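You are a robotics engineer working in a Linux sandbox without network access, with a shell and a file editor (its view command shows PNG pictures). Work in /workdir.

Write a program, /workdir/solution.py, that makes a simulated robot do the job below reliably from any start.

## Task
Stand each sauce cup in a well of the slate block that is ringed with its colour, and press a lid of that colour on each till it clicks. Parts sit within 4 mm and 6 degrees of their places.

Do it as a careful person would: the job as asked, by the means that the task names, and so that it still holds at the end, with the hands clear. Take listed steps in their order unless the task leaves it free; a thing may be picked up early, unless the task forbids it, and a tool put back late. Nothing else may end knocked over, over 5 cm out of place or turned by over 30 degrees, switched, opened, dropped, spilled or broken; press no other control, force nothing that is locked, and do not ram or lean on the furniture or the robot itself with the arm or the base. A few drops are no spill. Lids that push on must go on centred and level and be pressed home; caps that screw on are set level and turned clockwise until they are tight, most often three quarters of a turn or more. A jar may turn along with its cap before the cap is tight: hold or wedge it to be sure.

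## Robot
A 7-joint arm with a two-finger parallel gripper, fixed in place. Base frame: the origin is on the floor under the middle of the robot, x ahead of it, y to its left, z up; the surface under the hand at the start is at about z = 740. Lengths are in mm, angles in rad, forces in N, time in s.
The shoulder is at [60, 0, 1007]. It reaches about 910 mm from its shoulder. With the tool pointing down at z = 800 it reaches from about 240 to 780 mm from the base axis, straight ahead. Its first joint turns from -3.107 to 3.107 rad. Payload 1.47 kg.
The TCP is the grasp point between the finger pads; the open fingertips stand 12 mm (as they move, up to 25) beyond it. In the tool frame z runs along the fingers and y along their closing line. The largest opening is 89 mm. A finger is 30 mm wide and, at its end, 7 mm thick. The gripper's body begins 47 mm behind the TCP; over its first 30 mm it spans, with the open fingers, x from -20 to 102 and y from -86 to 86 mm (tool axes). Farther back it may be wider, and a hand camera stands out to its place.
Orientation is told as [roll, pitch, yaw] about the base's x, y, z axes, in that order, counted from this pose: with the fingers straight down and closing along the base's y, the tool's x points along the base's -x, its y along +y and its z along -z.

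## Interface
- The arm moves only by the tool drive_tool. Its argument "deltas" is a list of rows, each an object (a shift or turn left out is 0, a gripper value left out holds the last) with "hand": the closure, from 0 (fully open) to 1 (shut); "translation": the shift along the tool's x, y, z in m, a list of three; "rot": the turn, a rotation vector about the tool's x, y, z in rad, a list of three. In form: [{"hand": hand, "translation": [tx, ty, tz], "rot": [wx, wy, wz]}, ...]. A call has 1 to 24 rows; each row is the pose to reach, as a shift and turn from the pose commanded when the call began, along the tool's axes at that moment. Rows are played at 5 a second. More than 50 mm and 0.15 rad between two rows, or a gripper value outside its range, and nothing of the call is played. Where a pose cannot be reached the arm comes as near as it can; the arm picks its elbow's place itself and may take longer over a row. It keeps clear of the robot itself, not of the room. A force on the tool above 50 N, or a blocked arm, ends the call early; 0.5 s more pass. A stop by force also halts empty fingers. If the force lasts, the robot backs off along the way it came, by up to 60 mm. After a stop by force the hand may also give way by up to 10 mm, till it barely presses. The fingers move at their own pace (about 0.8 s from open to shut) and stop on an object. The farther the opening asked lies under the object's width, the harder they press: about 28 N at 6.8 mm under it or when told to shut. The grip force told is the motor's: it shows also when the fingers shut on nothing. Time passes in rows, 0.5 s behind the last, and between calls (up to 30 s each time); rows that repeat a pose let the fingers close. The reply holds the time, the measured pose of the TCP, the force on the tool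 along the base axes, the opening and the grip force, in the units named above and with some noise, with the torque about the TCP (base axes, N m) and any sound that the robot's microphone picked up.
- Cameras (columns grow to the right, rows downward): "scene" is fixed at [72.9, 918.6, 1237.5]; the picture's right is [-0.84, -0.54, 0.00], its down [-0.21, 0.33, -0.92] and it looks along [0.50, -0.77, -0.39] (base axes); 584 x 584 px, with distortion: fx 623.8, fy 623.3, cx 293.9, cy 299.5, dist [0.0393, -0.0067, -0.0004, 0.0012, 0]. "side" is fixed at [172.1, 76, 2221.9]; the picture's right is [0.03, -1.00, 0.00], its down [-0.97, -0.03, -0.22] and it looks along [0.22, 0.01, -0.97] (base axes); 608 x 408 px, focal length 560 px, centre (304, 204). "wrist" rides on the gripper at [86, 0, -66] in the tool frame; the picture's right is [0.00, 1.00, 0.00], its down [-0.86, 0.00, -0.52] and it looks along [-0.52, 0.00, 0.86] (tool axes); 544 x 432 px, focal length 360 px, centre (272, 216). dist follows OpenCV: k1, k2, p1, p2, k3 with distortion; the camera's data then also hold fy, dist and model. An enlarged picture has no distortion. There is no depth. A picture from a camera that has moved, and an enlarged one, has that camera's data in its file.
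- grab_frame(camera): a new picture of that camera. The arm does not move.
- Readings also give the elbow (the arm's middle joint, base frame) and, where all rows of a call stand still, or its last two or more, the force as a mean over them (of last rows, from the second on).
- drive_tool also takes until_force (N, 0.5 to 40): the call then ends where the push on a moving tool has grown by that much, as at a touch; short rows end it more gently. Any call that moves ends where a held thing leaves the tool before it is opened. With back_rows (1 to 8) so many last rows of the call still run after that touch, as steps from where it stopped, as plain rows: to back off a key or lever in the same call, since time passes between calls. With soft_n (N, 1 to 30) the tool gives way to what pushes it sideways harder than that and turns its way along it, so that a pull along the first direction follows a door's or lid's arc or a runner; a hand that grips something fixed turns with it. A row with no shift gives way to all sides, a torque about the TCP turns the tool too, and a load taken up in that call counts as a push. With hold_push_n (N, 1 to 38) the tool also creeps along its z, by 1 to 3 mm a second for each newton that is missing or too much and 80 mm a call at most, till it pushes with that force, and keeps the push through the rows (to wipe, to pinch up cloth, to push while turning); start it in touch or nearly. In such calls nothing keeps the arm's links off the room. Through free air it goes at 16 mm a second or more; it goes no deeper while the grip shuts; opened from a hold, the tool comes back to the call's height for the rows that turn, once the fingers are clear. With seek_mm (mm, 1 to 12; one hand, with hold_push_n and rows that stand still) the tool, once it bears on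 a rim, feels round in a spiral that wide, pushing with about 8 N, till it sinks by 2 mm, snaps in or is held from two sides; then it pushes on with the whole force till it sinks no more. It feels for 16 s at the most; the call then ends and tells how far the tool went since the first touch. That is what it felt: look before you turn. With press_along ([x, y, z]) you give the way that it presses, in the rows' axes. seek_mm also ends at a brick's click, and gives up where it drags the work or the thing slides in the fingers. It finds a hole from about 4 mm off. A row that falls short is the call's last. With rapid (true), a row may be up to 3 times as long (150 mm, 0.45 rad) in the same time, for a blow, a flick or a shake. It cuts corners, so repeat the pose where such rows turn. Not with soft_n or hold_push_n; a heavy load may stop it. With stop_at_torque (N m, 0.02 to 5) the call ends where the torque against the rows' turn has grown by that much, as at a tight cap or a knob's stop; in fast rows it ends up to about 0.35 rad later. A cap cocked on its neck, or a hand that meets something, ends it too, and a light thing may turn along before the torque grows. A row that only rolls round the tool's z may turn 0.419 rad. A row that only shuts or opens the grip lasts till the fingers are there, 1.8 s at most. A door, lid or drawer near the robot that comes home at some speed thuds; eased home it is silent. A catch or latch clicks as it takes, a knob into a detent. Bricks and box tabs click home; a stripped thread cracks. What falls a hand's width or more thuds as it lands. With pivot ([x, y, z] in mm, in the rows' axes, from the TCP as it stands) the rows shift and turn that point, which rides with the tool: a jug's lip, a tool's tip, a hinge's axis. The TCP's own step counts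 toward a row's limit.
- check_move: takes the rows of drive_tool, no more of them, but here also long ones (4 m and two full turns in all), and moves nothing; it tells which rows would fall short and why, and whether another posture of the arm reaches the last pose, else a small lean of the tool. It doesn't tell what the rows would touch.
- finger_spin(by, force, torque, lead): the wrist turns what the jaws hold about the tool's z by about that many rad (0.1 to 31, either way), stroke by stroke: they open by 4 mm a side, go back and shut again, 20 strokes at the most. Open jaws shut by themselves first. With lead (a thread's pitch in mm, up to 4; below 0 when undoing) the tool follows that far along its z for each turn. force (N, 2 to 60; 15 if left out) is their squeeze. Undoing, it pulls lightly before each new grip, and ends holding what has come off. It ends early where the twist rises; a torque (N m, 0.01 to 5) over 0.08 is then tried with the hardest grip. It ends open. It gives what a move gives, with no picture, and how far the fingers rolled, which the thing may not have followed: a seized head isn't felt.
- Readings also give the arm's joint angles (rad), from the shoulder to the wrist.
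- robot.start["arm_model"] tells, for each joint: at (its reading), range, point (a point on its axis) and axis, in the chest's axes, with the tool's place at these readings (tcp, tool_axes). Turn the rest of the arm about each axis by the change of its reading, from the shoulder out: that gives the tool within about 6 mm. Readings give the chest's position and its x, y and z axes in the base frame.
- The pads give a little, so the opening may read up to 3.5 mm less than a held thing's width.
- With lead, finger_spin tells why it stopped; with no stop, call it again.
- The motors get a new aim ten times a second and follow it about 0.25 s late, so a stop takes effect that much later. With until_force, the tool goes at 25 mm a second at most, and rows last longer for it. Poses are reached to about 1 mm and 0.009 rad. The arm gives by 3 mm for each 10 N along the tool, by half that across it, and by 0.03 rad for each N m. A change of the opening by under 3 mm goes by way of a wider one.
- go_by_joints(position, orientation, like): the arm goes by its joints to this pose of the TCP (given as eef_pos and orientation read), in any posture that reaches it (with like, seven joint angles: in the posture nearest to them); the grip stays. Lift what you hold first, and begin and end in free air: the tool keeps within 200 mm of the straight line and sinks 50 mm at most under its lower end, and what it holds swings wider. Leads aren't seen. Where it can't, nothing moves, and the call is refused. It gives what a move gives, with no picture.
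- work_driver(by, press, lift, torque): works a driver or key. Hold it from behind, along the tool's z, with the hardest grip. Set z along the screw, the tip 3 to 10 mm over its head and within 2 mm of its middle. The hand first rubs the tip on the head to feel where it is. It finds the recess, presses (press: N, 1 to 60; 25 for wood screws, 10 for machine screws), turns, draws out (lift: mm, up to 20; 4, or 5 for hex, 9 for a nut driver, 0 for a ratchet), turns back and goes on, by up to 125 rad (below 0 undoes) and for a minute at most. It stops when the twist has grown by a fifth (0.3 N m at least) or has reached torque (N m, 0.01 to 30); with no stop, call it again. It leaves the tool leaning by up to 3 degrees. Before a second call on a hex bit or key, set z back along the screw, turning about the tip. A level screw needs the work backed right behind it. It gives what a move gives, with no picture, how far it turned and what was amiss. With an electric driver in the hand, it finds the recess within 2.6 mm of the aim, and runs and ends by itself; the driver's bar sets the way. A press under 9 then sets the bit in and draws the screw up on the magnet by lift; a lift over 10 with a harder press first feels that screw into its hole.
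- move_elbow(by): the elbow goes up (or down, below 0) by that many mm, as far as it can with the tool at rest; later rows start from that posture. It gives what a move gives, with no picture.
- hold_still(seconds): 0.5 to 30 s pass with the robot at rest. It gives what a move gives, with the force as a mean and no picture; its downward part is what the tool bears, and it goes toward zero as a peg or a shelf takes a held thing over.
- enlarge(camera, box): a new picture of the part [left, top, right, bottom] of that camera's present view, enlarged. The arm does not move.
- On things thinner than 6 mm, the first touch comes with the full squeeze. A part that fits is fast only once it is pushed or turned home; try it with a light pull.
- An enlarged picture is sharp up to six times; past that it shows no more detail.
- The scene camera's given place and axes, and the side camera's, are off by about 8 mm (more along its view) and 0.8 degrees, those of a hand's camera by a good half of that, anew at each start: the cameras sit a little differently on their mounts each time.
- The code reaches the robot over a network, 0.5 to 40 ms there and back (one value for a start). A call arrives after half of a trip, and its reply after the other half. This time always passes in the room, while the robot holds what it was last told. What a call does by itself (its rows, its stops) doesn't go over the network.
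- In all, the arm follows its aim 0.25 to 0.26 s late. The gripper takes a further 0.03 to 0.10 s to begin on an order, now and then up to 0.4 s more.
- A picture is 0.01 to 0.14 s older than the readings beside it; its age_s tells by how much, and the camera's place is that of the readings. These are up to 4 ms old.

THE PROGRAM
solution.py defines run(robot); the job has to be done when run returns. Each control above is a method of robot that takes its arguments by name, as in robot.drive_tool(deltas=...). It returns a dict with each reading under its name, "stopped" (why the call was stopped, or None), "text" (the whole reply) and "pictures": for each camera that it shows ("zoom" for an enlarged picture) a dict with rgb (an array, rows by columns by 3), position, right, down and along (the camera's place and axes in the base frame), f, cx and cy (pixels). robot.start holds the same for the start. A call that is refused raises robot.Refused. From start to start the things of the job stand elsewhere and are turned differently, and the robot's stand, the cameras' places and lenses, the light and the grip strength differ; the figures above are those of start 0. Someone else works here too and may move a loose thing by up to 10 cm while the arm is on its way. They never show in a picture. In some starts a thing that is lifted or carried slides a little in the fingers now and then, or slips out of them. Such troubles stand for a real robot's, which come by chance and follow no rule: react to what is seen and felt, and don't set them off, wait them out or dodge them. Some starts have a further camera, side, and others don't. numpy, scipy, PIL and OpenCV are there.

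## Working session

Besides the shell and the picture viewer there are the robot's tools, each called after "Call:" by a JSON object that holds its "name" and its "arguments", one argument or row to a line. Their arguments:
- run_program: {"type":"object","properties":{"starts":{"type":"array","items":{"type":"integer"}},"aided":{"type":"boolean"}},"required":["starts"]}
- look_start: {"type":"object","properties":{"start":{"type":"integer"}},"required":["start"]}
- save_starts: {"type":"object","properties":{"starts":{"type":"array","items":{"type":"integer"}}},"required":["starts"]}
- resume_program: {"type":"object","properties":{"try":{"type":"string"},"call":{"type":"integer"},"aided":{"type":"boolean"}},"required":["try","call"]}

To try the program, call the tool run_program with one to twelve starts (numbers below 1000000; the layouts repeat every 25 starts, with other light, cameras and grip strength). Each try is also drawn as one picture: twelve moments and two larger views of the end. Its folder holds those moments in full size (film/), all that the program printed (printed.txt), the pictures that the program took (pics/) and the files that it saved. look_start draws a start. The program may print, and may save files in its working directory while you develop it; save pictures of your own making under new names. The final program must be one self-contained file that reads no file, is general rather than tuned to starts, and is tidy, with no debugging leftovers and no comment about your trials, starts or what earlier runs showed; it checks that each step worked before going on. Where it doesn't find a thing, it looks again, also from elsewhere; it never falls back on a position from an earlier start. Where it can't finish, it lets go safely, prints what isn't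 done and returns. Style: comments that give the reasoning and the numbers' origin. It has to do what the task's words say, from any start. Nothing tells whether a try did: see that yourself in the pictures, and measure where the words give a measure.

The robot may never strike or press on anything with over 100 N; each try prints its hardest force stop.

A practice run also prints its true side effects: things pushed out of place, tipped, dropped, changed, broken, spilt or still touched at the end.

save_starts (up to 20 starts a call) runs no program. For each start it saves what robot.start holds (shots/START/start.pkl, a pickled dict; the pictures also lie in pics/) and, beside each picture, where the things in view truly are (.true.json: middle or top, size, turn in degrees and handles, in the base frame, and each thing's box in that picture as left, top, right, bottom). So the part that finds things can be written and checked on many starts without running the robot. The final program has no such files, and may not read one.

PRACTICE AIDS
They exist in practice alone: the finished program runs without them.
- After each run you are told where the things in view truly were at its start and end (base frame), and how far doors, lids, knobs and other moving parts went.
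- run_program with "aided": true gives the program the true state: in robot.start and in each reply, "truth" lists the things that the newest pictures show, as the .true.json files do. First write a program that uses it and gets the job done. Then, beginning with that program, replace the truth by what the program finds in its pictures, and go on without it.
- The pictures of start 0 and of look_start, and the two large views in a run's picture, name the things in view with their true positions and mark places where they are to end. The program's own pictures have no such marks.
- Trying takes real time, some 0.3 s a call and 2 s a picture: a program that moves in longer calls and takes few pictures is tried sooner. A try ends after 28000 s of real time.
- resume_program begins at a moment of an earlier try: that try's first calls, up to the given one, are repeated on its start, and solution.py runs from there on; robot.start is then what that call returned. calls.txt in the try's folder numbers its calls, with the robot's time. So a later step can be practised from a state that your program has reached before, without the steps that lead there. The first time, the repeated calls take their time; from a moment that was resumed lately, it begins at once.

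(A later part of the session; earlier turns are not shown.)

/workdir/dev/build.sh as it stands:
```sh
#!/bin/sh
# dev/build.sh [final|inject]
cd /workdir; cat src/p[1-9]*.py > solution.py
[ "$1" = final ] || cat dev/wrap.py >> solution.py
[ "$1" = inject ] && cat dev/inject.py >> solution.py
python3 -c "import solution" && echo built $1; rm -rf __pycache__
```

```bash
cd /workdir; cat src/p3_parts.py src/p4_scene.py
```

```text
# --------------------------------------------------------------------------- cups and lids

# Circles that show as edges, as (radius, height). A cup is clear: what shows is its sauce.
SAUCE_TOP, CUP_FOOT = (22.15, 29.4), (18.5, 1.2)
LID_TOP, LID_FOOT = (28.1, 8.4), (28.1, 0.2)
RECESS_TOP, RECESS_FOOT, LID_MOUTH = (23.0, 9.5), (22.0, 7.7), (25.2, 0.0)
ENDS = {"cup": (CUP_FOOT, SAUCE_TOP), "lid": (LID_FOOT, LID_TOP)}
BOLD = {"cup": "all", "lid": "silhouette"}      # the edges that lie well apart
LYING_TILT = np.pi / 2 - np.arctan2(RADIUS["cup"] - CUP_FOOT[0], HEIGHT["cup"])


class Part(namedtuple("Part", "kind colour pose")):
    """A cup or a lid; its pose lies in the middle of its underside."""

    @property
    def middle(self):
        return self.pose.outer(UP * HEIGHT[self.kind] / 2)

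    @property
    def face(self):
        """The middle of the sauce's or the lid's top."""
        return self.pose.outer(UP * ENDS[self.kind][1][1])

    @property
    def tilt(self):
        return angle_between(self.pose.axis, UP)

    @property
    def is_upturned(self):
        return self.kind == "lid" and self.pose.axis[2] < 0

    def turned_over(self):
        return self._replace(pose=self.pose.then(Pose(UP * HEIGHT[self.kind], turn([np.pi, 0, 0]))))

    @property
    def solid(self):
        return Drum(self.pose, RADIUS[self.kind], HEIGHT[self.kind])

    @property
    def skin(self):
        """Points round its lower and upper edge."""
        return self.pose.outer(np.vstack([circle(ENDS[self.kind][0][0], 0, 24),
                                          circle(RADIUS[self.kind], HEIGHT[self.kind], 24)]))

    def matches(self, other, shift, tilt):
        """Tells whether the other is of its kind and posed like it, within the shift and tilt."""
        return (self.kind == other.kind and length(self.face - other.face) <= shift
                and angle_between(self.pose.axis, other.pose.axis) <= tilt)

    def overlaps(self, other):
        """Tells whether it reaches into the other by more than a fit may be off."""
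        core = np.vstack([circle(14, z, 8) for z in np.arange(ENDS[self.kind][1][1], 4, -8)])
        same_place = length(self.middle - other.middle) < 0.8 * HEIGHT[self.kind]
        return (self.kind == other.kind and same_place
                or clearance(self.pose.outer(core), [other.solid]) < -2.5)

    def __str__(self):
        return f"{self.colour} {self.kind}"


def part_outline(kind, detail, pose, view):
    """The edges of a part that are in sight: the two ends and the flanks of a cut cone.

    Edges that run close together mislead a wide search, so detail picks "face" (the top's
    edge), "silhouette" or "all".
    """
    foot, top = ENDS[kind]
    if detail == "face":
        return circle_edge(*top, 56)
    eye = pose.inner(view.pose.pos)
    flare = (top[0] - foot[0]) / (top[1] - foot[1])
    # The wall faces the eye within this angle on either side of the eye's bearing.
    cosine = (foot[0] + flare * (eye[2] - foot[1])) / max(length(eye[:2]), 1e-6)
    half_angle, bearing = np.arccos(np.clip(cosine, -1, 1)), np.arctan2(eye[1], eye[0])
    # Seen from above, the foot lies in the part's own shade and is given fewer points.
    foot_count = 20 if detail == "all" and unit(eye)[2] > 0.6 else 56
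    edges = []
    for end, count, face_shows in ((foot, foot_count, eye[2] < foot[1]),
                                   (top, 56, eye[2] > top[1])):
        points, tangents = circle_edge(*end, count)
        wall_shows = np.abs(wrap(np.arctan2(points[:, 1], points[:, 0]) - bearing)) < half_angle
        shows = wall_shows | face_shows if detail == "all" else wall_shows ^ face_shows
        edges.append((points[shows], tangents[shows]))
    if abs(cosine) < 0.6:
        for angle in (bearing - half_angle, bearing + half_angle):
            ends = [(r * np.cos(angle), r * np.sin(angle), z) for r, z in (foot, top)]
            edges.append(line_edges(ends, 1 + int((top[1] - foot[1]) * length(unit(eye)[:2]) / 4)))
    # From farther off, the recess's wall is narrower than a pixel.
    if detail == "all" and kind == "lid" and eye[2] > HEIGHT["lid"] and length(eye) < 360:
        edges += [circle_edge(*RECESS_TOP, 28), circle_edge(*RECESS_FOOT, 28)]
    if detail == "all" and kind == "lid" and eye[2] < 0:
        edges.append(circle_edge(*LID_MOUTH, 56))
    return stack(edges)


def fit_part(views, part, detail, spreads, doubt=(10, 10, 4, 0.15, 0.15, 0.15), axes=np.eye(3)):
    """Fits a part to the views; gives its new self and the share of its outline that shows.

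    It turns about the middle of its top face, whose place the pictures tell best.
    """
    pose, score = fit(views, partial(part_outline, part.kind, detail), part.pose, np.array(doubt),
                      spreads, Pose(part.face, axes))
    return part._replace(pose=pose), score


def best_fit(views, guesses, **freedom):
    """Fits each guess roughly and then in detail; gives the winner and its score."""
    pixel = np.mean([length(v.pose.pos - guesses[0].face) / v.focal for v in views])
    rough = [guess for guess in guesses if guess.is_upturned]   # its thin rim misleads a rough fit
    for guess in guesses:
        # A pale wall takes on the table's hue and leaves the face to stand out; a deep
        # colour shows as a silhouette.
        for detail in (BOLD[guess.kind], "face"):
            part, _ = fit_part(views, guess, detail, (5, 3, 2), **freedom)
            if not any(part.matches(other, 0.7, 0.03) for other in rough):
                rough.append(part)
    finest = np.clip(pixel, 0.6, 1.5)
    return max((fit_part(views, part, "all", (1.5, 1.5, 1, finest, finest), **freedom)
                for part in rough), key=itemgetter(1))


def is_filled(views, part):
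    """Tells whether the part's inside shows its colour; the ring of an empty well has edges too."""
    inside = np.vstack([centre + circle(10, 0, 12) for centre in (part.face, part.middle)])
    return any(view.share(part.colour, inside) > 0.45 for view in views)


def tilted_guesses(part, angle):
    """The part itself, and tipped by the angle to six sides about the middle of its face."""
    hinge = Pose(part.face, part.pose.rot)
    on_hinge = hinge.inverse().then(part.pose)
    return [part] + [part._replace(pose=Pose(hinge.pos, hinge.rot @ turn(axis)).then(on_hinge))
                     for axis in circle(angle, 0, 6)]


def disc_scores(shares, seen, core, halo):
    """How much more of a colour there is within the radius core than in the band halo."""
    ticks = np.arange(-(halo[1] // PLAN_STEP), halo[1] // PLAN_STEP + 1) * PLAN_STEP
    radius = np.hypot(*np.meshgrid(ticks, ticks))
    means = []
    for area, least in ((radius < core, 0.7), ((radius > halo[0]) & (radius < halo[1]), 0.1)):
        kernel = np.float32(area / area.sum())
        in_sight = np.maximum(cv2.filter2D(seen, -1, kernel), least)
        means.append(cv2.filter2D(shares, -1, kernel) / in_sight)
    return means[0] - means[1]


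def coloured_spots(views, z, least):
    """Where a part-sized patch of one of the colours stands out; as (colour, place)."""
    seen = np.minimum(sum(v.plan(v.open, z) for v in views), 1)
    # The core is smaller than a cup's face, and the halo lies beyond a lid or a ring.
    scores = np.array([disc_scores(mosaic(views, c, z), seen, 17, (34, 44)) for c in COLOURS])
    best = scores.max(axis=0)
    while True:
        _, score, _, cell = cv2.minMaxLoc(best)
        if score < least:
            return
        colour = COLOURS[scores[:, cell[1], cell[0]].argmax()]
        yield colour, np.r_[PLAN_ORIGIN + np.array(cell) * PLAN_STEP, z]
        cv2.circle(best, cell, int(34 / PLAN_STEP), 0, -1)


def centre_of_patch(views, colour, place, radius, reach=20.0):
    """The middle of a level disc of that colour within reach of the place."""
    cells = int((reach + radius + 8) / PLAN_STEP)
    ticks = np.arange(-cells, cells + 1) * PLAN_STEP
    x, y = np.meshgrid(ticks, ticks)
    grid = place + np.dstack([x, y, 0 * x])
    pixels = [v.project(grid) for v in views]
    seen = sum(v.sample(v.open, p) for v, p in zip(views, pixels))
    shares = sum(v.sample(v.materials[colour], p) * v.sample(v.open, p)
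                 for v, p in zip(views, pixels)) / np.maximum(seen, 0.5)
    scores = disc_scores(shares, np.minimum(seen, 1), radius, (radius, radius + 8))
    scores -= 0.02 * (np.hypot(x, y) / reach) ** 2 + (np.hypot(x, y) > reach)
    return grid.reshape(-1, 3)[scores.argmax()]


def part_at(kind, colour, point, height, axis=UP):
    """A part whose axis passes through the point at the given height over its underside."""
    return Part(kind, colour, Pose(point - axis * height, turn(swing(UP, axis))))


def tumbled_guesses(views, kind, colour, place, table):
    """The likeliest poses of a part that lies or leans in any way near the place.

    Steps of 3 mm and 15 degrees leave no pose beyond the reach of a fit.
    """
    ticks = range(-27, 28, 3)
    middles = np.vstack([np.mean([v.on_level(place, table + height) for v in views], axis=0)
                         + list(product(ticks, ticks, [0])) for height in range(10, 66, 5)])
    centres = [v.project(middles)[:, None].astype(np.float32) for v in views]
    axes = np.vstack([circle(np.sin(tilt), np.cos(tilt), 1 + int(22 * np.sin(tilt)))
                      for tilt in np.linspace(0, LYING_TILT, 6)])
    guesses = []
    for axis in axes:
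        pose, scores = part_at(kind, colour, place, HEIGHT[kind] / 2, axis).pose, 0
        for view, centre in zip(views, centres):
            points, tangents = (a[::2] for a in part_outline(kind, BOLD[kind], pose, view))
            rim, onward = (np.float32(view.project(pose.outer(q)) - view.project(place))
                           for q in (points, points + tangents))
            x, y = unit(onward - rim).T
            slopes = view.sample(view.slopes, centre + rim).reshape(len(middles), -1)
            across = slopes @ np.float32(np.c_[y * y, -2 * x * y, x * x].ravel()) / len(rim)
            filling = view.sample(view.materials[colour], centre + 0.6 * rim[::3]).mean(axis=1)
            scores += across * np.minimum(filling, 0.6)
        guesses.append((scores.max(), middles[scores.argmax()], axis))
    return [part_at(kind, colour, middle, HEIGHT[kind] / 2, axis)
            for _, middle, axis in sorted(guesses, key=itemgetter(0))[-30:]]


def recognise(views, colour, place, table, expected):
    """Tells what makes a spot of colour; gives the part and its score.

    Most parts stand upright, so that is tried first. expected holds the fits of what should
    be there; a fit that agrees with one of them has the benefit of the doubt.
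    """
    found = []
    for kind, (_, (radius, height)) in ENDS.items():
        level = table + height + BOARD_SIZE[2] / 2
        near = np.mean([v.on_level(place, level) for v in views], axis=0)
        face = centre_of_patch(views, colour, near, radius)
        found.append(best_fit(views, [part_at(kind, colour, face, height)]))
    if max(score for _, score in found) < GOOD:
        for kind in ENDS:
            part, _ = best_fit(views, tumbled_guesses(views, kind, colour, place, table))
            found.append(best_fit(views, tilted_guesses(part, 0.2)))
    best, score = max(((p, s + (SURE - LIKELY) * any(p.matches(e, 4, 0.1) for e, _ in expected))
                       for p, s in found + expected), key=itemgetter(1))
    # A lid has the same silhouette either way up, but the right way scores 0.2 more.
    if best.kind == "lid":
        other, other_score = best_fit(views, [best.turned_over()])
        if other_score > score + 0.1:
            return other, other_score
    return best, score


# --------------------------------------------------------------------------- what stands where

CLEAR_SPOT = 0.42       # parts give spots of 0.7 and more, the block's rings about 0.35
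CLUTTER_HEIGHT = 57.0   # the tallest that a part gets off the block: a cup that lies on a board
SEAT_HEIGHT = {"cup": BLOCK_SIZE[2] - WELL_DEPTH,
               "lid": BLOCK_SIZE[2] - WELL_DEPTH + HEIGHT["cup"] - LID_OVERLAP}
MOST_OFFSET, MOST_TILT = 4.0, np.radians(6)     # from the task
# Where a fallen lid has room to lie flat: halfway between wells, and 8 mm within the block's
# edge. Each y axis runs between two wells.
POCKETS = ([level_pose(x, y, RING_HEIGHT) for x in (-41, 41) for y in (-77, 0, 77)]
           + [level_pose(x, 0, RING_HEIGHT, np.pi / 2) for x in (-117, 117)])


class Scene:
    """What is known of the table and the things on it."""

    def __init__(self):
        self.table = TABLE_GUESS
        self.tabletop = np.zeros((0, 2))
        self.block = self.leaflet = None
        self.boards = []
        self.rings = []         # the colour of each well
        self.loose = []         # the parts that are not in their places yet
        self.placed = {}        # (kind, well): the part's pose in the block's axes

    def seat(self, kind, well):
        """Where a part belongs. A cup has play in its well, so a lid's place follows the cup."""
        x, y, _ = self.placed["cup", well].pos if kind == "lid" else WELLS[well]
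        return self.block.then(level_pose(x, y, SEAT_HEIGHT[kind]))

    def placed_part(self, kind, well):
        return Part(kind, self.rings[well], self.block.then(self.placed[kind, well]))

    def placed_parts(self):
        return [self.placed_part(*key) for key in self.placed]

    def all_parts(self):
        return self.loose + self.placed_parts()

    def open_wells(self, kind, colour=None):
        """The wells that wait for such a part."""
        return [well for well, ring in enumerate(self.rings)
                if colour in (None, ring) and (kind, well) not in self.placed
                and (kind == "cup" or ("cup", well) in self.placed)]

    def sits_in(self, part, well):
        return (length(part.pose.pos - self.seat(part.kind, well).pos) < MOST_OFFSET
                and part.tilt < MOST_TILT)

    def note_placed(self, part, well):
        x, y, _ = self.block.inner(part.face)
        self.placed[part.kind, well] = level_pose(x, y, SEAT_HEIGHT[part.kind])

    def strike_off(self, kind, well):
        """Counts a placed part as loose again, so that it gets a close look."""
        self.loose.append(self.placed_part(kind, well))
        del self.placed[kind, well]

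    def over_block(self, place):
        return clearance([[*place[:2], self.table]], [slab(self.block, BLOCK_SIZE)]) < 0

    def pocket_near(self, place):
        return min(map(self.block.then, POCKETS), key=lambda pocket: length(pocket.pos - place))

    def forget(self, part):
        self.loose = [other for other in self.loose if other is not part]

    def within_table(self, place):
        """How far a place lies within the table's edge."""
        return cv2.pointPolygonTest(self.tabletop, (float(place[0]), float(place[1])), True)

    def mask_leaflet(self, view):
        """The leaflet shows printed cups and lids, which must not be taken for real ones."""
        if self.leaflet is not None:
            depth, width, height = LEAFLET_SIZE
            profile = np.vstack([np.linspace((0, 0), (LEAFLET_SLOPE, height), 12), (depth, 0)])
            points = self.leaflet.outer([(x, y, z) for x, z in profile
                                         for y in np.linspace(-width / 2, width / 2, 12)])
            points = points[view.pose.inner(points)[:, 2] > 20]
            if len(points):
                view.hide(points, 3)

    def _bounds(self, floor, margin):
        """The table up to that height over it, and the leaflet's sheet, prop and foot."""
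        bounds = [slab(level_pose(z=self.table), (4000, 4000, floor))]
        if self.leaflet is not None:
            depth, width, height = LEAFLET_SIZE
            slant, extent = np.arctan2(LEAFLET_SLOPE, height), np.hypot(LEAFLET_SLOPE, height)
            sheet = self.leaflet.then(Pose(np.zeros(3), turn([0, slant, 0])))
            # The sheet counts as so thick that it cannot slip between the hand's points.
            for thickness, half in ((20, width / 2), (depth, LEAFLET_PROP / 2)):
                bounds.append(Box(sheet, np.array([0, -half, 0]) - margin,
                                  np.array([thickness, half, extent]) + margin))
            foot = self.leaflet.then(level_pose(depth / 2))
            bounds.append(slab(foot, (depth, width, LEAFLET_FOOT)))
        return bounds

    def clutter(self):
        """How high over the table parts may reach."""
        return max([CLUTTER_HEIGHT] + [p.skin[:, 2].max() - self.table for p in self.loose
                                       if self.over_block(p.middle)])

    def airspace(self):
        """The obstacles on the way. Parts get moved unseen, so any spot may hold one."""
        return self._bounds(self.clutter(), 6)

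    def obstacles(self, margin, but=None):
        """All that stands about, wider by the margin."""
        return (self._bounds(0, margin + 3) + [slab(self.block, BLOCK_SIZE, margin)]
                + [slab(board, BOARD_SIZE, margin / 2) for board in self.boards]
                + [Drum(p.pose, RADIUS[p.kind] + margin, HEIGHT[p.kind])
                   for p in self.all_parts() if p is not but])

    def track_block(self, views):
        """Measures the block afresh near its last place; tells whether it is there."""
        views = [v.without(self.all_parts()) for v in views]
        return self._accept_block(views, fit_block(views, self.block))

    def refind_block(self, views):
        """Looks for the block all over the table. Only the colours tell its two ends apart."""
        rough = find_block(views, self.table)
        return rough is not None and self._accept_block(views, max(
            (fit_block(views, rough.then(level_pose(yaw=yaw))) for yaw in (0, np.pi)),
            key=lambda found: ring_match(views, found.pose, self.rings)))

    def _accept_block(self, views, found):
        good = found.score > LIKELY and ring_match(views, found.pose, self.rings) > LIKELY
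        if good:
            self.block = found.pose
            self.loose = [p for p in self.loose if not any(
                p.matches(placed, 2 * MOST_OFFSET, MOST_TILT) for placed in self.placed_parts())]
        return good

    def fit_seated(self, views, kind, colour, well):
        """The fit of a part that is held level and at its height by the well."""
        guess = Part(kind, colour, self.seat(kind, well))
        return best_fit(views, [guess], doubt=(3, 3, 0.3, 0.03, 0.03, 0))

    def take_stock(self, views, least=CLEAR_SPOT):
        """Brings the list of loose parts up to date wherever the views show the table."""
        known, self.loose = self.loose, []
        for part in known:
            seen_by = showing(views, part.skin)
            if seen_by:
                again = best_fit(seen_by, tilted_guesses(part, 0.2))
                self._identify(seen_by, part.colour, part.middle, [again])
            else:
                self.loose.append(part)
        for colour, place in coloured_spots(views, self.table + 22, least):
            seen_by = showing(views, place + circle(RADIUS["cup"], 0, 12))
            if (seen_by and self.within_table(place) > 10
                    and seen_by[0].without(self.all_parts()).sees(place)):
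                self._identify(seen_by, colour, place, [])

    def _identify(self, views, colour, place, expected):
        """A cup that slips from the fingers may also have dropped right into a well."""
        seated = [self.fit_seated(views, "cup", colour, well) for well in self.open_wells("cup")
                  if length(self.seat("cup", well).pos - place) < WELL_PITCH / 2]
        self._enter(views, *recognise(views, colour, place, self.table, expected + seated))

    def _enter(self, views, part, score):
        """Lists a part, unless its fit is poor or sinks into the table or another part."""
        sunk = self.table - part.skin[:, 2].min()
        if (score < SURE or sunk > 10 or not is_filled(views, part)
                or any(map(part.overlaps, self.all_parts()))):
            return
        wells = [w for w in self.open_wells("cup", part.colour)
                 if part.kind == "cup" and self.sits_in(part, w)]
        if wells:
            self.note_placed(part, wells[0])
        else:
            self.loose.append(part._replace(pose=part.pose.shifted(UP * max(sunk, 0))))
```

```bash
cd /workdir; cat src/p5_plan.py; cat dev/wrap.py; dev/build.sh inject
```

```text
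# --------------------------------------------------------------------------- choosing poses

MOST_TWIST = 2.15       # with the elbow swung out, the last joint is then near its stop
MOST_LEAN = 1.0         # past this, the gripper's body meets the table before the pads do
HEADROOM = 12.0         # kept from all obstacles on the way; long moves arrive up to 4 mm off
# The pads bear on the widest circle and reach so far below it. That leaves their lowest
# corner 1.5 mm over a lid's underside, and 7 mm over the block at a cup in its well.
GRIP_HEIGHT = {"cup": HEIGHT["cup"], "lid": LID_TOP[1]}
GRIP_DEPTH = {"cup": 12.0, "lid": 6.9}
# 5 mm a side frees a part and leaves the fingers room between the cups.
RELEASE_OPENING = {kind: 2 * (radius + 5) for kind, radius in RADIUS.items()}

Hold = namedtuple("Hold", "pose opening hover way")


def grip_pose(kind, azimuth, pitch):
    """The tool's pose in a part's axes: closing across it, and pitched about that line.

    A pitched pad hangs down by one corner, so the hold moves toward that corner.
    """
    depth, sin = GRIP_DEPTH[kind], max(abs(np.sin(pitch)), 1e-6)
    from_side = min(PAD_HALF_WIDTH, depth / 2 / sin)
    from_tip = min(depth, (depth - from_side * sin) / max(np.cos(pitch), 1e-6))
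    rot = turn(UP * azimuth) @ turn([0, pitch, 0]) @ TOOL_DOWN
    tip = tip_length(2 * RADIUS[kind])
    touch = [np.sign(pitch) * (from_side - PAD_HALF_WIDTH), 0, tip - from_tip]
    return Pose(UP * GRIP_HEIGHT[kind] - rot @ touch, rot)


class Planner:
    """Finds poses that are in reach and clear of everything, and the ways to them."""

    def __init__(self, arm, scene):
        self.arm, self.scene = arm, scene

    def strain(self, pose):
        """A cost for leaning, twisting and stretching; infinite where the arm cannot go."""
        lean, twist = self.arm.lean_and_twist(pose)
        slack = self.arm.slack(pose)
        if abs(twist) > MOST_TWIST or slack < 3 or length(lean) > 1.3:
            return np.inf
        return 0.8 * length(lean) ** 2 + 0.04 * twist ** 2 + 0.8 * max(0, 1 - slack / 25) ** 2

    def hover(self, pose, points):
        """The pose drawn back till the points are clear of all that stands on the table.

        It goes the steepest way on which the pads pass what stands between them, or along
        the fingers where that keeps farther from the leaflet.
        """
        lack = self.scene.table + self.scene.clutter() + HEADROOM - pose.outer(points)[:, 2].min()
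        ways = [UP - pose.rot[:, 1] * pose.rot[2, 1]] + [-pose.axis] * int(pose.axis[2] < -0.5)
        leaflet = self.scene.airspace()[1:]

        def room(shift):
            return min(HEADROOM, *(self.arm.room(pose.shifted(shift * share), points, leaflet)
                                   for share in (0.5, 1)))

        return pose.shifted(max((way * max(lack, 0) / way[2] for way in ways), key=room))

    def way_to(self, goal, points, then=()):
        """Poses that lead to the goal, straight if possible, else higher and nearer the robot."""
        arm, airspace = self.arm, self.scene.airspace()
        need = min(HEADROOM, *(arm.room(p, points, airspace) for p in (arm.pose, goal))) - 3
        for pull, rise in ((0, 0), (0, 25), (70, 25), (140, 50), (240, 100)):
            detour = [p.shifted([-np.clip(p.pos[0] - 450, 0, pull), 0, rise])
                      for p in (arm.pose, goal)]
            way = detour + [goal] if rise else [goal]
            clear = all(arm.slack(p) > 0 and arm.room(p, points, airspace) > need
                        for p in arm.path(way, 25))
            if clear and arm.can_reach(way + list(then)):
                return way
        return None

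    def _first_clear(self, options, kind, riding=np.zeros((0, 3)), but=None):
        """The cheapest of the options (cost, pose, opening, margin) that can be carried out.

        The fingers must be clear both open and on the part, there and on the way down.
        """
        ranked = sorted(((cost + self.strain(pose), pose, *rest) for cost, pose, *rest in options),
                        key=itemgetter(0))
        refusals = 0
        for cost, pose, opening, margin in ranked:
            if cost == np.inf or refusals == 8:
                break
            obstacles = self.scene.obstacles(margin, but)
            points = np.vstack([hand_points(opening), hand_points(2 * RADIUS[kind])])
            if self.arm.room(pose, points, obstacles) < 0.3:
                continue
            hover = self.hover(pose, np.vstack([points, riding]))
            descent = (pose.shifted((hover.pos - pose.pos) * t) for t in (0.15, 0.4, 0.7, 1))
            if all(self.arm.room(p, points, obstacles) > 0.3 for p in descent):
                way = self.way_to(hover, np.vstack([points, riding]), [pose])
                if way:
                    return Hold(pose, opening, hover, way)
                refusals += 1
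        return None

    def to_grip(self, part):
        """A hold on the part, along its axis where reach and neighbours allow.

        An upturned lid is best held well aslant, since the hand has to turn it over.
        """
        upright = part.turned_over() if part.is_upturned else part
        pitches = np.radians([8, 16, 24, 31, 38, 44, 49, 54, 60, 67, 75, 90, 105, 120])
        pitches = pitches[pitches < MOST_LEAN + upright.tilt]
        # Where it is tight, at an extra cost: less opening, less margin and a shallower hold.
        tiers = ((0, 8, 5, 0), (0.3, 5, 2.5, 0.5), (1, 3, 0.5, 1.5),
                 (3, 2.5, 0, GRIP_DEPTH[part.kind] / 2))
        options = []
        for azimuth, pitch in product(np.radians(range(0, 360, 6)), np.r_[0, pitches, -pitches]):
            pose = upright.pose.then(grip_pose(part.kind, azimuth, pitch))
            # Pitched below zero, the camera would hang low over the block.
            cost = (0.3 * abs(pitch) + pitch ** 2) * (2 if pitch < 0 else 1)
            if part.is_upturned:
                cost = 3 * abs(MOST_LEAN - pitch)
            for extra, gap, margin, rise in tiers:
                opening = 2 * (RADIUS[part.kind] + gap)
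                options.append((cost + extra, pose.shifted(UP * rise), opening, margin))
        return self._first_clear(options, part.kind, but=part)

    def to_put(self, held, target):
        """A hold that brings the held part to the target, turned about its axis at will."""
        options = []
        now = self.arm.pose.then(held.pose)
        aligned = turn(swing(now.axis, target.axis)) @ now.rot
        for yaw, (extra, margin) in product(np.radians(range(-180, 180, 15)), ((0, 3), (0.5, 0))):
            pose = Pose(target.pos, turn(target.axis * yaw) @ aligned).then(held.pose.inverse())
            options.append((extra + 0.1 * abs(yaw), pose, RELEASE_OPENING[held.kind], margin))
        return self._first_clear(options, held.kind, held.skin)

    def to_touch(self, spot, yaws):
        """The pose with the shut fingers upright on the spot, turned by one of the yaws from it."""
        tips, leaflet = spot.shifted(UP * tip_length(0)), self.scene.airspace()[1:]
        poses = [Pose(tips.pos, tips.rot @ turn(UP * yaw) @ TOOL_DOWN) for yaw in yaws]
        return min((pose for pose in poses if self.strain(pose) < np.inf
                    and self.arm.room(pose, hand_points(0), leaflet) > 5),
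                   key=self.strain, default=None)

    def free_spots(self):
        """Places on the bare table with room round them, well within reach; the best first."""
        spots = np.array([self.arm.polar(np.radians(bearing), reach, self.scene.table)
                          for reach in range(340, 600, 30) for bearing in range(-66, 67, 4)])
        room = np.min([o.distance(spots + UP * 4) for o in self.scene.obstacles(0)[1:]]
                      + [[self.scene.within_table(spot) - 30 for spot in spots]], axis=0)
        merit = np.minimum(room, 100) - 0.05 * np.linalg.norm(spots - self.arm.pose.pos, axis=1)
        return [spots[i] for i in np.argsort(-merit) if room[i] > 45]

    def to_see(self, target, distance, points, earlier, twist=None):
        """The way to a pose whose camera faces the target, from another side than earlier views."""
        arm, airspace = self.arm, self.scene.airspace()
        outward = turn(UP * arm.bearing(target))
        options = []
        for ahead, aside, turned, farther in product((0, 0.3, 0.6, 0.9, 1.2), (0, -0.35, 0.35),
                                                     np.linspace(-2, 2, 9), (0, 70)):
            rot = arm.compose(target, outward @ [aside, -ahead, 0], turned).rot
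            along = rot @ CAMERA_ALONG
            pose = Pose(target - along * (distance + farther) - rot @ CAMERA_PLACE, rot)
            # Past 50 degrees from the vertical, neighbours hide the target; two views need
            # 25 degrees between them to tell heights.
            if (angle_between(along, -UP) > 0.87
                    or any(angle_between(along, view.pose.axis) < 0.44 for view in earlier)):
                continue
            effort = (0.2 * length(turn_between(arm.pose.rot, rot)) if twist is None
                      else abs(turned - twist))
            options.append((self.strain(pose) + effort + farther / 100, pose))

        def is_clear(pose):
            sight = np.linspace(pose.outer(CAMERA_PLACE), target, 12)[:-2]
            return (arm.room(pose, points, airspace) > HEADROOM
                    and clearance(sight, airspace[1:]) > 25)

        poses = (pose for cost, pose in sorted(options, key=itemgetter(0))
                 if cost < np.inf and is_clear(pose))
        return next(filter(None, (self.way_to(pose, points) for pose in islice(poses, 8))), None)


# ---- dev logging
import time as _t, pickle as _pk, traceback as _tb
np.set_printoptions(suppress=True,precision=1,linewidth=200)
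_F=None; _N=[0]; _V=[]; _T={}
def _log(*a): print(f'[{_N[0]}]',*a,file=_F,flush=True)
def _ps(p): return f'{p} {p.middle} T{np.degrees(p.tilt):.1f}'
def _fmt(x):
    if isinstance(x,Part): return _ps(x)
    if isinstance(x,Hold): return f'Hold({_fmt(x.pose)} op{x.opening} way{len(x.way)})'
    if isinstance(x,Pose):
        l,t=_J[0].arm.lean_and_twist(x); return f'{x.pos} lean{np.degrees(length(l)):.0f} tw{t:.2f} sl{_J[0].arm.slack(x):.0f}'
    if isinstance(x,View): return f'V{x.n}'
    if isinstance(x,(list,tuple)): return '['+', '.join(_fmt(y) for y in x)+']'
    if isinstance(x,float): return f'{x:.2f}'
    return str(x)
_J=[None]
def _trace(cls,name,after=None):
    f=getattr(cls,name)
    def g(self,*a,**k):
        t0=_t.process_time()
        try: r=f(self,*a,**k)
        except Stuck as e:
            if not hasattr(e,'seen'): e.seen=1; _log('!!',name,e)
            raise
        _log(name,_fmt(a),'->',_fmt(r),after(self) if after else '',f'{_t.process_time()-t0:.1f}s'); return r
    setattr(cls,name,g)
def _held(j): return '' if j.held is None else f'held {j.held.face} ax {j.held.pose.axis*57.3} op {j.arm.opening} J {np.array(j.robot.d["joint angles"])}'
for _n in ('inspect','measure_seated','aim','stand_cup','press_lid','touch','fish_for','set_down','recover','review_block','survey','look_round'): _trace(Job,_n)
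_trace(Job,'pick',_held); _trace(Job,'measure_held',_held)
_trace(Job,'get_to_know',lambda j:f'{j.mount_error.pos} blk {j.scene.block.pos} {j.scene.rings} leaf {j.scene.leaflet and j.scene.leaflet.pos} boards {[b.pos for b in j.scene.boards]}')
_trace(Job,'feel',lambda j:f'at {j.arm.pose.pos} {j.arm.sounds} op {j.arm.opening} F {j.arm.push}')
_trace(Job,'let_go',lambda j:f'at {j.arm.pose.pos} F {j.arm.push}')
_trace(Planner,'to_grip'); _trace(Arm,'seek',lambda a:f'at {a.pose.pos} {a.sounds} {a.stopped} F {a.push}')
_trace(Scene,'take_stock',lambda s:'; '.join(_ps(p) for p in s.loose))
_bf=best_fit
def best_fit(views,guesses,**k):
    r=_bf(views,guesses,**k)
    if k: _log('   fit',_fmt(views),len(guesses),_ps(r[0]),'d',r[0].face-guesses[0].face,f'{r[1]:.2f}')
    return r
_en=Scene._enter
def _enter(self,views,part,score):
    if score<.62 or not is_filled(views,part): _log('   weak',_ps(part),is_filled(views,part),f'{score:.2f}')
    return _en(self,views,part,score)
_ab=Scene._accept_block
def _acc(self,views,f):
    _log('   block',f'{f.score:.2f} {ring_match(views,f.pose,self.rings):.2f}',f.pose.pos); return _ab(self,views,f)
Scene._accept_block=_acc
_trace(Job,'unwind',lambda j:f"{j.robot.d['joint angles']} {j.arm.pose.pos}")
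Scene._enter=_enter
_vi=View.__init__
def _vinit(self,picture,tool,opening,*a):
    _vi(self,picture,tool,opening,*a); self.n=len(_V)
    p=dict(picture); p['rgb']=cv2.imencode('.png',p['rgb'])[1]; _V.append((_N[0],p,tuple(tool),opening))
View.__init__=_vinit
_ji=Job.__init__
def _jinit(self,r): _J[0]=self; _ji(self,r)
Job.__init__=_jinit
class _R:
    def __init__(s,r): s.r=r; s.start=r.start; s.Refused=r.Refused; s.low=9999
    def __getattr__(s,n):
        def f(**k):
            _N[0]+=1
            d=getattr(s.r,n)(**k)
            if n=='check_move' and 'fall short' in d['text']: _log('   check:',d['text'][:260].replace('\n',' '))
            if n=='drive_tool' and (d['stopped'] and 'until_force' not in k and 'seek_mm' not in k or 'short' in d['text']): _log('   STOP',d['text'][:400].replace('\n',' '))
            if 'heard' in d: _log('   heard',d['heard'])
            if 'elbow' in d: s.low=min(s.low,d['elbow'][2]); s.d=d
            for t in d.get('truth',[]):
                key=(t['name'],tuple(t['centre']),t['tilt'])
                if key not in _T: _T[key]=1; _log('      truth',*key)
            return d
        return f
_run=run
def run(robot):
    global _F
    _F=open('log.txt','w'); r=_R(robot)
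    try: _run(r)
    except Exception: _log(_tb.format_exc()); print(_tb.format_exc()[-600:])
    j=_J[0]; s=j.scene
    print('calls',_N[0],'pics',len(_V),'t',r.d['t'],'cpu',round(_t.process_time()),'elbow',r.low)
    _pk.dump((_V,j.wood,tuple(j.mount_error),s.block and tuple(s.block),s.leaflet and tuple(s.leaflet)),open('views.pkl','wb'))
built inject
```

Call:
{"name": "run_program", "arguments": {
  "starts": [250,255,262],
  "aided": true
}}

```text
start 250: the program ran to its end; ended at 928 s after 773 calls; force stops 0; side effects: none; picture: runs/036_start250/film.png
truly, at the start (base frame, mm): slate sauce block middle [523.0, 78.0, 754.0], turned 172.0 degrees; tartar sauce cup middle [715.0, 344.0, 766.0], turned -42.0 degrees; hot sauce cup middle [534.0, 480.0, 763.0], turned 153.0 degrees; tartar sauce cup middle [419.0, 376.0, 758.0], turned -35.0 degrees; mustard sauce cup middle [620.0, 485.0, 762.0], turned 96.0 degrees; tartar sauce cup middle [706.0, 483.0, 763.0], turned 56.0 degrees; hot sauce cup middle [494.0, 246.0, 758.0], turned -118.0 degrees; cream cup lid middle [577.0, -261.0, 753.0], turned -77.0 degrees; red cup lid middle [384.0, -158.0, 745.0], turned 58.0 degrees; cream cup lid middle [709.0, -15.0, 745.0], turned 176.0 degrees; yellow cup lid middle [500.0, -69.0, 751.0], turned 4.0 degrees; cream cup lid middle [627.0, -124.0, 753.0], turned 149.0 degrees; red cup lid middle [692.0, -334.0, 745.0], turned 7.0 degrees; brown cup board middle [616.0, 370.0, 744.0], turned -89.0 degrees
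truly, at the end (base frame, mm): slate sauce block middle [523.0, 78.0, 754.0], turned 172.0 degrees; tartar sauce cup middle [437.0, 49.0, 770.0], turned -42.0 degrees; hot sauce cup middle [447.0, 129.0, 770.0], turned -28.0 degrees; tartar sauce cup middle [600.0, 24.0, 770.0], turned -23.0 degrees; mustard sauce cup middle [611.0, 107.0, 770.0], turned 98.0 degrees; tartar sauce cup middle [528.0, 119.0, 770.0], turned 57.0 degrees; hot sauce cup middle [518.0, 38.0, 770.0], turned -118.0 degrees; cream cup lid middle [528.0, 119.0, 787.0], turned -80.0 degrees; red cup lid middle [447.0, 129.0, 787.0], turned 73.0 degrees; cream cup lid middle [600.0, 24.0, 787.0], turned 153.0 degrees; yellow cup lid middle [611.0, 107.0, 787.0], turned -153.0 degrees; cream cup lid middle [437.0, 49.0, 787.0], turned 148.0 degrees; red cup lid middle [518.0, 38.0, 787.0], turned 5.0 degrees; sauce cup leaflet middle [865.0, 105.0, 873.0], turned -91.0 degrees; brown cup board middle [616.0, 370.0, 744.0], turned -89.0 degrees; blue lid board middle [610.0, -160.0, 744.0], turned -90.0 degrees
Setback: the red cup is not in the fingers.
Setback: the cream lid is not in the fingers.
Setback: the cream lid is not in the fingers.
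Setback: the red lid is not in the fingers.
All cups stand in their wells, and all lids have clicked on.
calls 773 pics 123 t 928.0 cpu 92 elbow 1022.9

start 255: the program ran to its end; ended at 1073 s after 894 calls; force stops 0; side effects: none; picture: runs/036_start255/film.png
truly, at the start (base frame, mm): slate sauce block middle [605.0, 5.0, 754.0], turned -90.0 degrees; tartar sauce cup middle [693.0, 206.0, 766.0], turned -105.0 degrees; hot sauce cup middle [625.0, 394.0, 758.0], turned 67.0 degrees; tartar sauce cup middle [505.0, 175.0, 766.0], turned 156.0 degrees; mustard sauce cup middle [705.0, 443.0, 758.0], turned 169.0 degrees; tartar sauce cup middle [545.0, 442.0, 758.0], turned 14.0 degrees; hot sauce cup middle [369.0, 243.0, 758.0], turned 149.0 degrees; cream cup lid middle [478.0, -294.0, 751.0], turned 101.0 degrees; red cup lid middle [490.0, -381.0, 749.0], turned -121.0 degrees; cream cup lid middle [608.0, -376.0, 750.0], turned 28.0 degrees; yellow cup lid middle [495.0, -177.0, 752.0], turned -100.0 degrees; cream cup lid middle [419.0, 37.0, 745.0], turned 139.0 degrees; red cup lid middle [711.0, -227.0, 753.0], turned -120.0 degrees; blue lid board middle [610.0, -260.0, 744.0], turned -90.0 degrees
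truly, at the end (base frame, mm): slate sauce block middle [605.0, 5.0, 754.0], turned -90.0 degrees; tartar sauce cup middle [562.0, 3.0, 770.0], turned -97.0 degrees; hot sauce cup middle [648.0, 4.0, 770.0], turned 47.0 degrees; tartar sauce cup middle [648.0, -78.0, 770.0], turned 146.0 degrees; mustard sauce cup middle [562.0, 89.0, 770.0], turned 162.0 degrees; tartar sauce cup middle [648.0, 89.0, 770.0], turned 19.0 degrees; hot sauce cup middle [566.0, -75.0, 770.0], turned 150.0 degrees; cream cup lid middle [648.0, 89.0, 787.0], turned 12.0 degrees; red cup lid middle [566.0, -75.0, 787.0], turned -153.0 degrees; cream cup lid middle [562.0, 3.0, 787.0], turned 36.0 degrees; yellow cup lid middle [562.0, 89.0, 787.0], turned -75.0 degrees; cream cup lid middle [648.0, -78.0, 787.0], turned 142.0 degrees; red cup lid middle [648.0, 4.0, 787.0], turned -158.0 degrees; sauce cup leaflet middle [865.0, 5.0, 873.0], turned -90.0 degrees; blue lid board middle [610.0, -260.0, 744.0], turned -90.0 degrees; brown cup board middle [610.0, 270.0, 744.0], turned -90.0 degrees
Setback: the yellow lid is not in the fingers.
Setback: the cream lid is not in the fingers.
Setback: the red lid is not in the fingers.
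Setback: the fingertips do not meet the lid.
All cups stand in their wells, and all lids have clicked on.
calls 894 pics 144 t 1073.0 cpu 202 elbow 1078.8

start 262: the program ran to its end; ended at 1010 s after 804 calls; force stops 0; side effects: none; picture: runs/036_start262/film.png
truly, at the start (base frame, mm): slate sauce block middle [657.0, 163.0, 754.0], turned 92.0 degrees; tartar sauce cup middle [665.0, 534.0, 763.0], turned -43.0 degrees; hot sauce cup middle [421.0, 374.0, 758.0], turned 139.0 degrees; tartar sauce cup middle [544.0, 441.0, 766.0], turned -99.0 degrees; mustard sauce cup middle [405.0, 472.0, 758.0], turned -62.0 degrees; tartar sauce cup middle [553.0, 519.0, 766.0], turned 142.0 degrees; hot sauce cup middle [417.0, 148.0, 758.0], turned -40.0 degrees; cream cup lid middle [463.0, -17.0, 749.0], turned -94.0 degrees; red cup lid middle [556.0, -98.0, 753.0], turned -87.0 degrees; cream cup lid middle [491.0, -186.0, 753.0], turned -52.0 degrees; yellow cup lid middle [648.0, -261.0, 745.0], turned -36.0 degrees; cream cup lid middle [703.0, -26.0, 753.0], turned 9.0 degrees; red cup lid middle [890.0, -106.0, 745.0], turned -177.0 degrees; blue lid board middle [607.0, -118.0, 744.0], turned -91.0 degrees
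truly, at the end (base frame, mm): slate sauce block middle [657.0, 163.0, 754.0], turned 92.0 degrees; tartar sauce cup middle [611.0, 245.0, 770.0], turned -77.0 degrees; hot sauce cup middle [614.0, 160.0, 770.0], turned 151.0 degrees; tartar sauce cup middle [620.0, 80.0, 770.0], turned -101.0 degrees; mustard sauce cup middle [702.0, 83.0, 770.0], turned -62.0 degrees; tartar sauce cup middle [699.0, 164.0, 770.0], turned 135.0 degrees; hot sauce cup middle [696.0, 249.0, 770.0], turned -32.0 degrees; cream cup lid middle [611.0, 245.0, 787.0], turned 143.0 degrees; red cup lid middle [696.0, 249.0, 787.0], turned -81.0 degrees; cream cup lid middle [620.0, 80.0, 787.0], turned -64.0 degrees; yellow cup lid middle [702.0, 83.0, 787.0], turned -36.0 degrees; cream cup lid middle [699.0, 164.0, 787.0], turned 30.0 degrees; red cup lid middle [614.0, 160.0, 787.0], turned -32.0 degrees; brown cup board middle [610.0, 420.0, 744.0], turned -90.0 degrees; sauce cup leaflet middle [865.0, 155.0, 873.0], turned -90.0 degrees; blue lid board middle [607.0, -118.0, 744.0], turned -91.0 degrees
Setback: the cream lid is not in the fingers.
Setback: the red lid is not in the fingers.
Setback: the red lid is not in the fingers.
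Setback: the yellow lid is not in the fingers.
Setback: the cream lid is not in the fingers.
Setback: a lid does not come free from among the cups.
All cups stand in their wells, and all lids have clicked on.
calls 804 pics 134 t 1009.9 cpu 109 elbow 980.8
```

```bash
cd /workdir; cp -r src dev/src_036; for s in 250 255 262; do echo == $s; grep -E "INJECT|!!|fish_for|^\[[0-9]+\] inspect|set_down|press_lid|touch" runs/036_start$s/log.txt | awk '/INJECT/{f=1} f' | cut -c1-170; done | head -150
```

```text
== 250
[309] !! INJECT upturn cream lid
[324] set_down [] -> None  0.1s
[335] inspect [cream lid [358.1 293.7 765.1] T89.2] -> cream lid [346.4 306.2 745.6] T179.9  3.9s
[378] set_down [] -> None  0.5s
[389] inspect [cream lid [350.5 287.5 764.1] T89.7] -> cream lid [340.3 290.5 745.6] T0.0  0.8s
[409] press_lid [1] -> None  0.1s
[417] inspect [yellow lid [500.4 -69.1 749.8] T8.7] -> yellow lid [500.3 -69.2 752.3] T14.1  0.8s
[417] !! INJECT upturn yellow lid
[432] set_down [] -> None  0.1s
[443] inspect [yellow lid [ 387.4 -268.3  763.5] T89.8] -> yellow lid [ 397.6 -258.8  745.8] T179.6  4.4s
[462] set_down [] -> None  0.1s
[473] inspect [yellow lid [ 393.8 -273.4  764.2] T89.5] -> yellow lid [ 405.8 -266.5  746.2] T1.1  0.9s
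[494] press_lid [0] -> None  0.1s
[502] inspect [cream lid [ 626.7 -123.6  753.9] T0.3] -> cream lid [ 626.8 -123.6  753.9] T0.3  0.6s
[516] !! INJECT drop cream lid [-47.4   1.9]
[519] !! press_lid the cream lid is not in the fingers
[530] inspect [cream lid [568.2  70.6 745.6] T0.0] -> cream lid [567.9  72.9 773.7] T0.5  4.5s
[536] touch [[565.6  72.7 777.4] lean180 tw-2.35 sl4, [0, 3.14]] -> None  0.0s
[547] inspect [cream lid [567.9  72.9 773.7] T0.5] -> cream lid [562.7  73.  773.8] T0.5  3.8s
[553] touch [[563.   72.7 777.5] lean180 tw-2.35 sl6, [0, 3.14]] -> None  0.0s
[556] fish_for [cream lid [567.9  72.9 773.7] T0.5] -> cream lid [562.7  73.  773.8] T0.5  3.8s
[569] press_lid [5] -> None  0.1s
[577] inspect [red lid [ 383.2 -157.5  745.9] T0.6] -> red lid [ 383.3 -157.7  745.9] T0.7  0.6s
[577] !! INJECT upturn red lid
[592] set_down [] -> None  0.1s
[603] inspect [red lid [ 370.5 -128.6  763.2] T90.1] -> red lid [ 376.1 -119.7  745.9] T179.5  3.8s
[622] set_down [] -> None  0.1s
[633] inspect [red lid [ 347.1 -152.8  767.4] T89.1] -> red lid [ 361.  -138.9  746.1] T1.0  0.7s
[653] press_lid [4] -> None  0.1s
[661] inspect [cream lid [ 576.6 -260.4  753.7] T15.9] -> cream lid [ 577.1 -260.9  753.8] T17.0  0.5s
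[675] !! INJECT drop cream lid [-44.6   6.7]
[678] !! press_lid the cream lid is not in the fingers
[689] inspect [cream lid [565.7  65.5 745.6] T0.0] -> cream lid [565.9  63.8 786.1] T25.9  4.8s
[709] press_lid [2] -> None  0.1s
[717] inspect [red lid [ 691.8 -333.6  749.2] T7.5] -> red lid [ 691.3 -333.5  745.9] T0.6  0.6s
[731] !! INJECT drop red lid [-39.3  -2.6]
[734] !! press_lid the red lid is not in the fingers
[745] inspect [red lid [562.6  78.4 745.6] T0.0] -> red lid [562.2  77.3 784.8] T25.0  4.5s
[765] press_lid [3] -> None  0.1s
== 255
[321] !! INJECT upturn red lid
[336] set_down [] -> None  0.1s
[347] inspect [red lid [ 365.1 -193.   765.7] T89.8] -> red lid [ 376.5 -177.4  745.6] T179.2  4.2s
[366] set_down [] -> None  0.1s
[377] inspect [red lid [ 353.9 -155.   765.2] T89.9] -> red lid [ 362.6 -140.6  745.6] T0.8  0.9s
[397] press_lid [2] -> None  0.1s
[405] inspect [cream lid [419.3  36.5 746.6] T3.0] -> cream lid [419.4  36.6 745.5] T0.6  0.6s
[405] !! INJECT upturn cream lid
[420] set_down [] -> None  0.1s
[431] inspect [cream lid [397.9  57.4 763.7] T89.7] -> cream lid [394.6  71.6 745.5] T179.6  6.1s
[455] set_down [] -> None  0.1s
[466] inspect [cream lid [377.   97.2 763.9] T89.3] -> cream lid [374.4 122.5 745.4] T0.2  0.7s
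[486] press_lid [0] -> None  0.1s
[494] inspect [yellow lid [ 496.5 -176.2  752.3] T15.2] -> yellow lid [ 495.4 -177.4  752.3] T14.7  0.9s
[508] !! INJECT drop yellow lid [-35.2   0.2]
[511] !! press_lid the yellow lid is not in the fingers
[522] inspect [yellow lid [604.4 -27.7 745.2] T0.0] -> yellow lid [603.7 -32.1 773.4] T0.5  4.0s
[528] touch [[604.4 -33.8 777. ] lean180 tw-1.01 sl-20, [0, 3.14]] -> None  0.0s
[531] fish_for [yellow lid [603.7 -32.1 773.4] T0.5] -> yellow lid [603.7 -32.1 773.4] T0.5  0.0s
[545] press_lid [5] -> None  0.6s
[553] inspect [cream lid [ 478.  -293.7  751.9] T13.8] -> cream lid [ 477.9 -293.6  751.7] T13.7  0.8s
[553] !! INJECT upturn cream lid
[632] set_down [] -> None  1.9s
[643] inspect [cream lid [ 374.6 -311.6  764.5] T89.5] -> cream lid [ 360.6 -324.8  745.4] T179.5  6.6s
[662] set_down [] -> None  0.1s
[673] inspect [cream lid [ 369.6 -286.9  762.3] T90.1] -> cream lid [ 382.2 -280.   745.5] T0.6  2.8s
[693] press_lid [4] -> None  0.1s
[701] inspect [cream lid [ 608.2 -376.2  750.6] T10.8] -> cream lid [ 608.1 -376.1  750.3] T9.9  4.9s
[715] !! INJECT drop cream lid [-37.3  82.4]
[718] !! press_lid the cream lid is not in the fingers
[729] inspect [cream lid [521.7 -33.  745.2] T0.0] -> cream lid [523.7 -33.6 773.5] T0.2  6.2s
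[750] press_lid [3] -> None  0.1s
[758] inspect [red lid [ 489.9 -381.   749.3] T8.6] -> red lid [ 490.  -381.1  749.8] T8.7  2.3s
[772] !! INJECT drop red lid [43.6  5.1]
[775] !! press_lid the red lid is not in the fingers
[786] inspect [red lid [598.8  50.7 745.2] T0.0] -> None  4.0s
[838] inspect [red lid [601.2  47.8 784.7] T26.3] -> red lid [601.4  48.1 785.1] T26.4  5.4s
[844] !! touch the fingertips do not meet the lid
[864] inspect [red lid [601.4  48.1 785.1] T26.4] -> red lid [602.5  47.1 773.4] T1.2  7.4s
[870] touch [[603.7  46.7 777.1] lean180 tw-1.08 sl-20, [0, 3.14]] -> None  0.0s
[873] fish_for [red lid [602.5  47.1 773.4] T1.2] -> red lid [602.5  47.1 773.4] T1.2  0.0s
[886] press_lid [1] -> None  0.1s
== 262
[254] !! INJECT upturn cream lid
[264] !! feel the cream lid is not in the fingers
[276] inspect [cream lid [465.5 129.6 745.5] T0.0] -> cream lid [449.8 159.9 745.8] T179.3  4.4s
[295] set_down [] -> None  0.1s
[306] inspect [cream lid [452.2 182.7 762.7] T89.8] -> cream lid [446.9 189.6 745.6] T0.3  2.6s
[326] press_lid [2] -> None  0.6s
[334] inspect [cream lid [462.8 -17.6 749.9] T9.2] -> cream lid [462.9 -17.  749.9] T9.1  0.9s
[334] !! INJECT upturn cream lid
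[349] set_down [] -> None  0.1s
[360] inspect [cream lid [390.6  56.1 762.7] T89.8] -> cream lid [390.   68.  745.7] T179.6  4.4s
[379] set_down [] -> None  0.1s
[390] inspect [cream lid [379.6  76.9 763.6] T89.9] -> cream lid [380.5  91.6 745.7] T0.5  0.8s
[410] press_lid [5] -> None  0.6s
[418] inspect [red lid [556.2 -98.9 752.3] T0.1] -> red lid [556.6 -98.3 753.8] T1.1  0.8s
[432] !! INJECT drop red lid [41.4  3.9]
[435] !! press_lid the red lid is not in the fingers
[446] inspect [red lid [652.1 201.9 745.5] T0.0] -> red lid [652.7 202.  773.4] T0.7  4.1s
[452] touch [[654.  202.8 777.1] lean180 tw-0.38 sl-80, [0, 3.14]] -> None  0.0s
[455] fish_for [red lid [652.7 202.  773.4] T0.7] -> red lid [652.7 202.  773.4] T0.7  0.0s
[468] press_lid [4] -> None  0.1s
[476] inspect [red lid [ 890.4 -105.6  748.5] T6.2] -> red lid [ 889.8 -106.1  746.2] T1.5  0.6s
[476] !! INJECT upturn red lid
[491] set_down [] -> None  0.1s
[502] inspect [red lid [ 528.3 -343.4  764. ] T89.7] -> red lid [ 521.8 -336.3  745.8] T179.4  6.0s
[516] !! set_down the red lid is not in the fingers
[527] inspect [red lid [ 489.2 -336.2  745.5] T0.0] -> None  7.2s
[538] inspect [red lid [ 465.4 -391.8  745.7] T179.6] -> red lid [ 465.9 -391.6  745.8] T179.3  3.8s
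[557] set_down [] -> None  0.1s
[568] inspect [red lid [ 473.9 -347.2  765. ] T89.7] -> red lid [ 484.3 -333.7  746.3] T1.6  3.1s
[588] press_lid [3] -> None  0.1s
[596] inspect [yellow lid [ 647.9 -258.9  745.8] T0.6] -> yellow lid [ 647.7 -261.2  745.8] T0.6  0.6s
[610] !! INJECT drop yellow lid [40.9  5.6]
[613] !! press_lid the yellow lid is not in the fingers
[624] inspect [yellow lid [649.9 204.9 745.5] T0.0] -> yellow lid [650.7 203.6 785.1] T25.0  3.8s
[641] set_down [] -> None  0.0s
[652] inspect [yellow lid [468.3 129.6 747. ] T0.2] -> yellow lid [469.5 130.8 745.8] T0.6  0.6s
[674] press_lid [0] -> None  0.1s
[725] inspect [cream lid [ 491.1 -185.1  753.2] T0.4] -> cream lid [ 490.8 -185.6  753.7] T0.6  0.7s
[739] !! INJECT drop cream lid [44.1  3.7]
[742] !! press_lid the cream lid is not in the fingers
[753] inspect [cream lid [651.6 208.5 745.5] T0.0] -> cream lid [653.  207.6 773.6] T0.3  4.3s
[759] touch [[653.9 205.9 777.3] lean180 tw-0.62 sl-81, [0, 3.14]] -> None  0.0s
[762] !! fish_for a lid does not come free from among the cups
[774] inspect [cream lid [653.  207.6 773.6] T0.3] -> cream lid [653.  207.1 773.1] T1.2  4.8s
[780] touch [[653.8 205.7 776.8] lean180 tw-0.62 sl-81, [0, 3.14]] -> None  0.0s
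[783] fish_for [cream lid [653.  207.1 773.1] T1.2] -> cream lid [653.  207.1 773.1] T1.2  0.0s
[796] press_lid [1] -> None  0.1s
```

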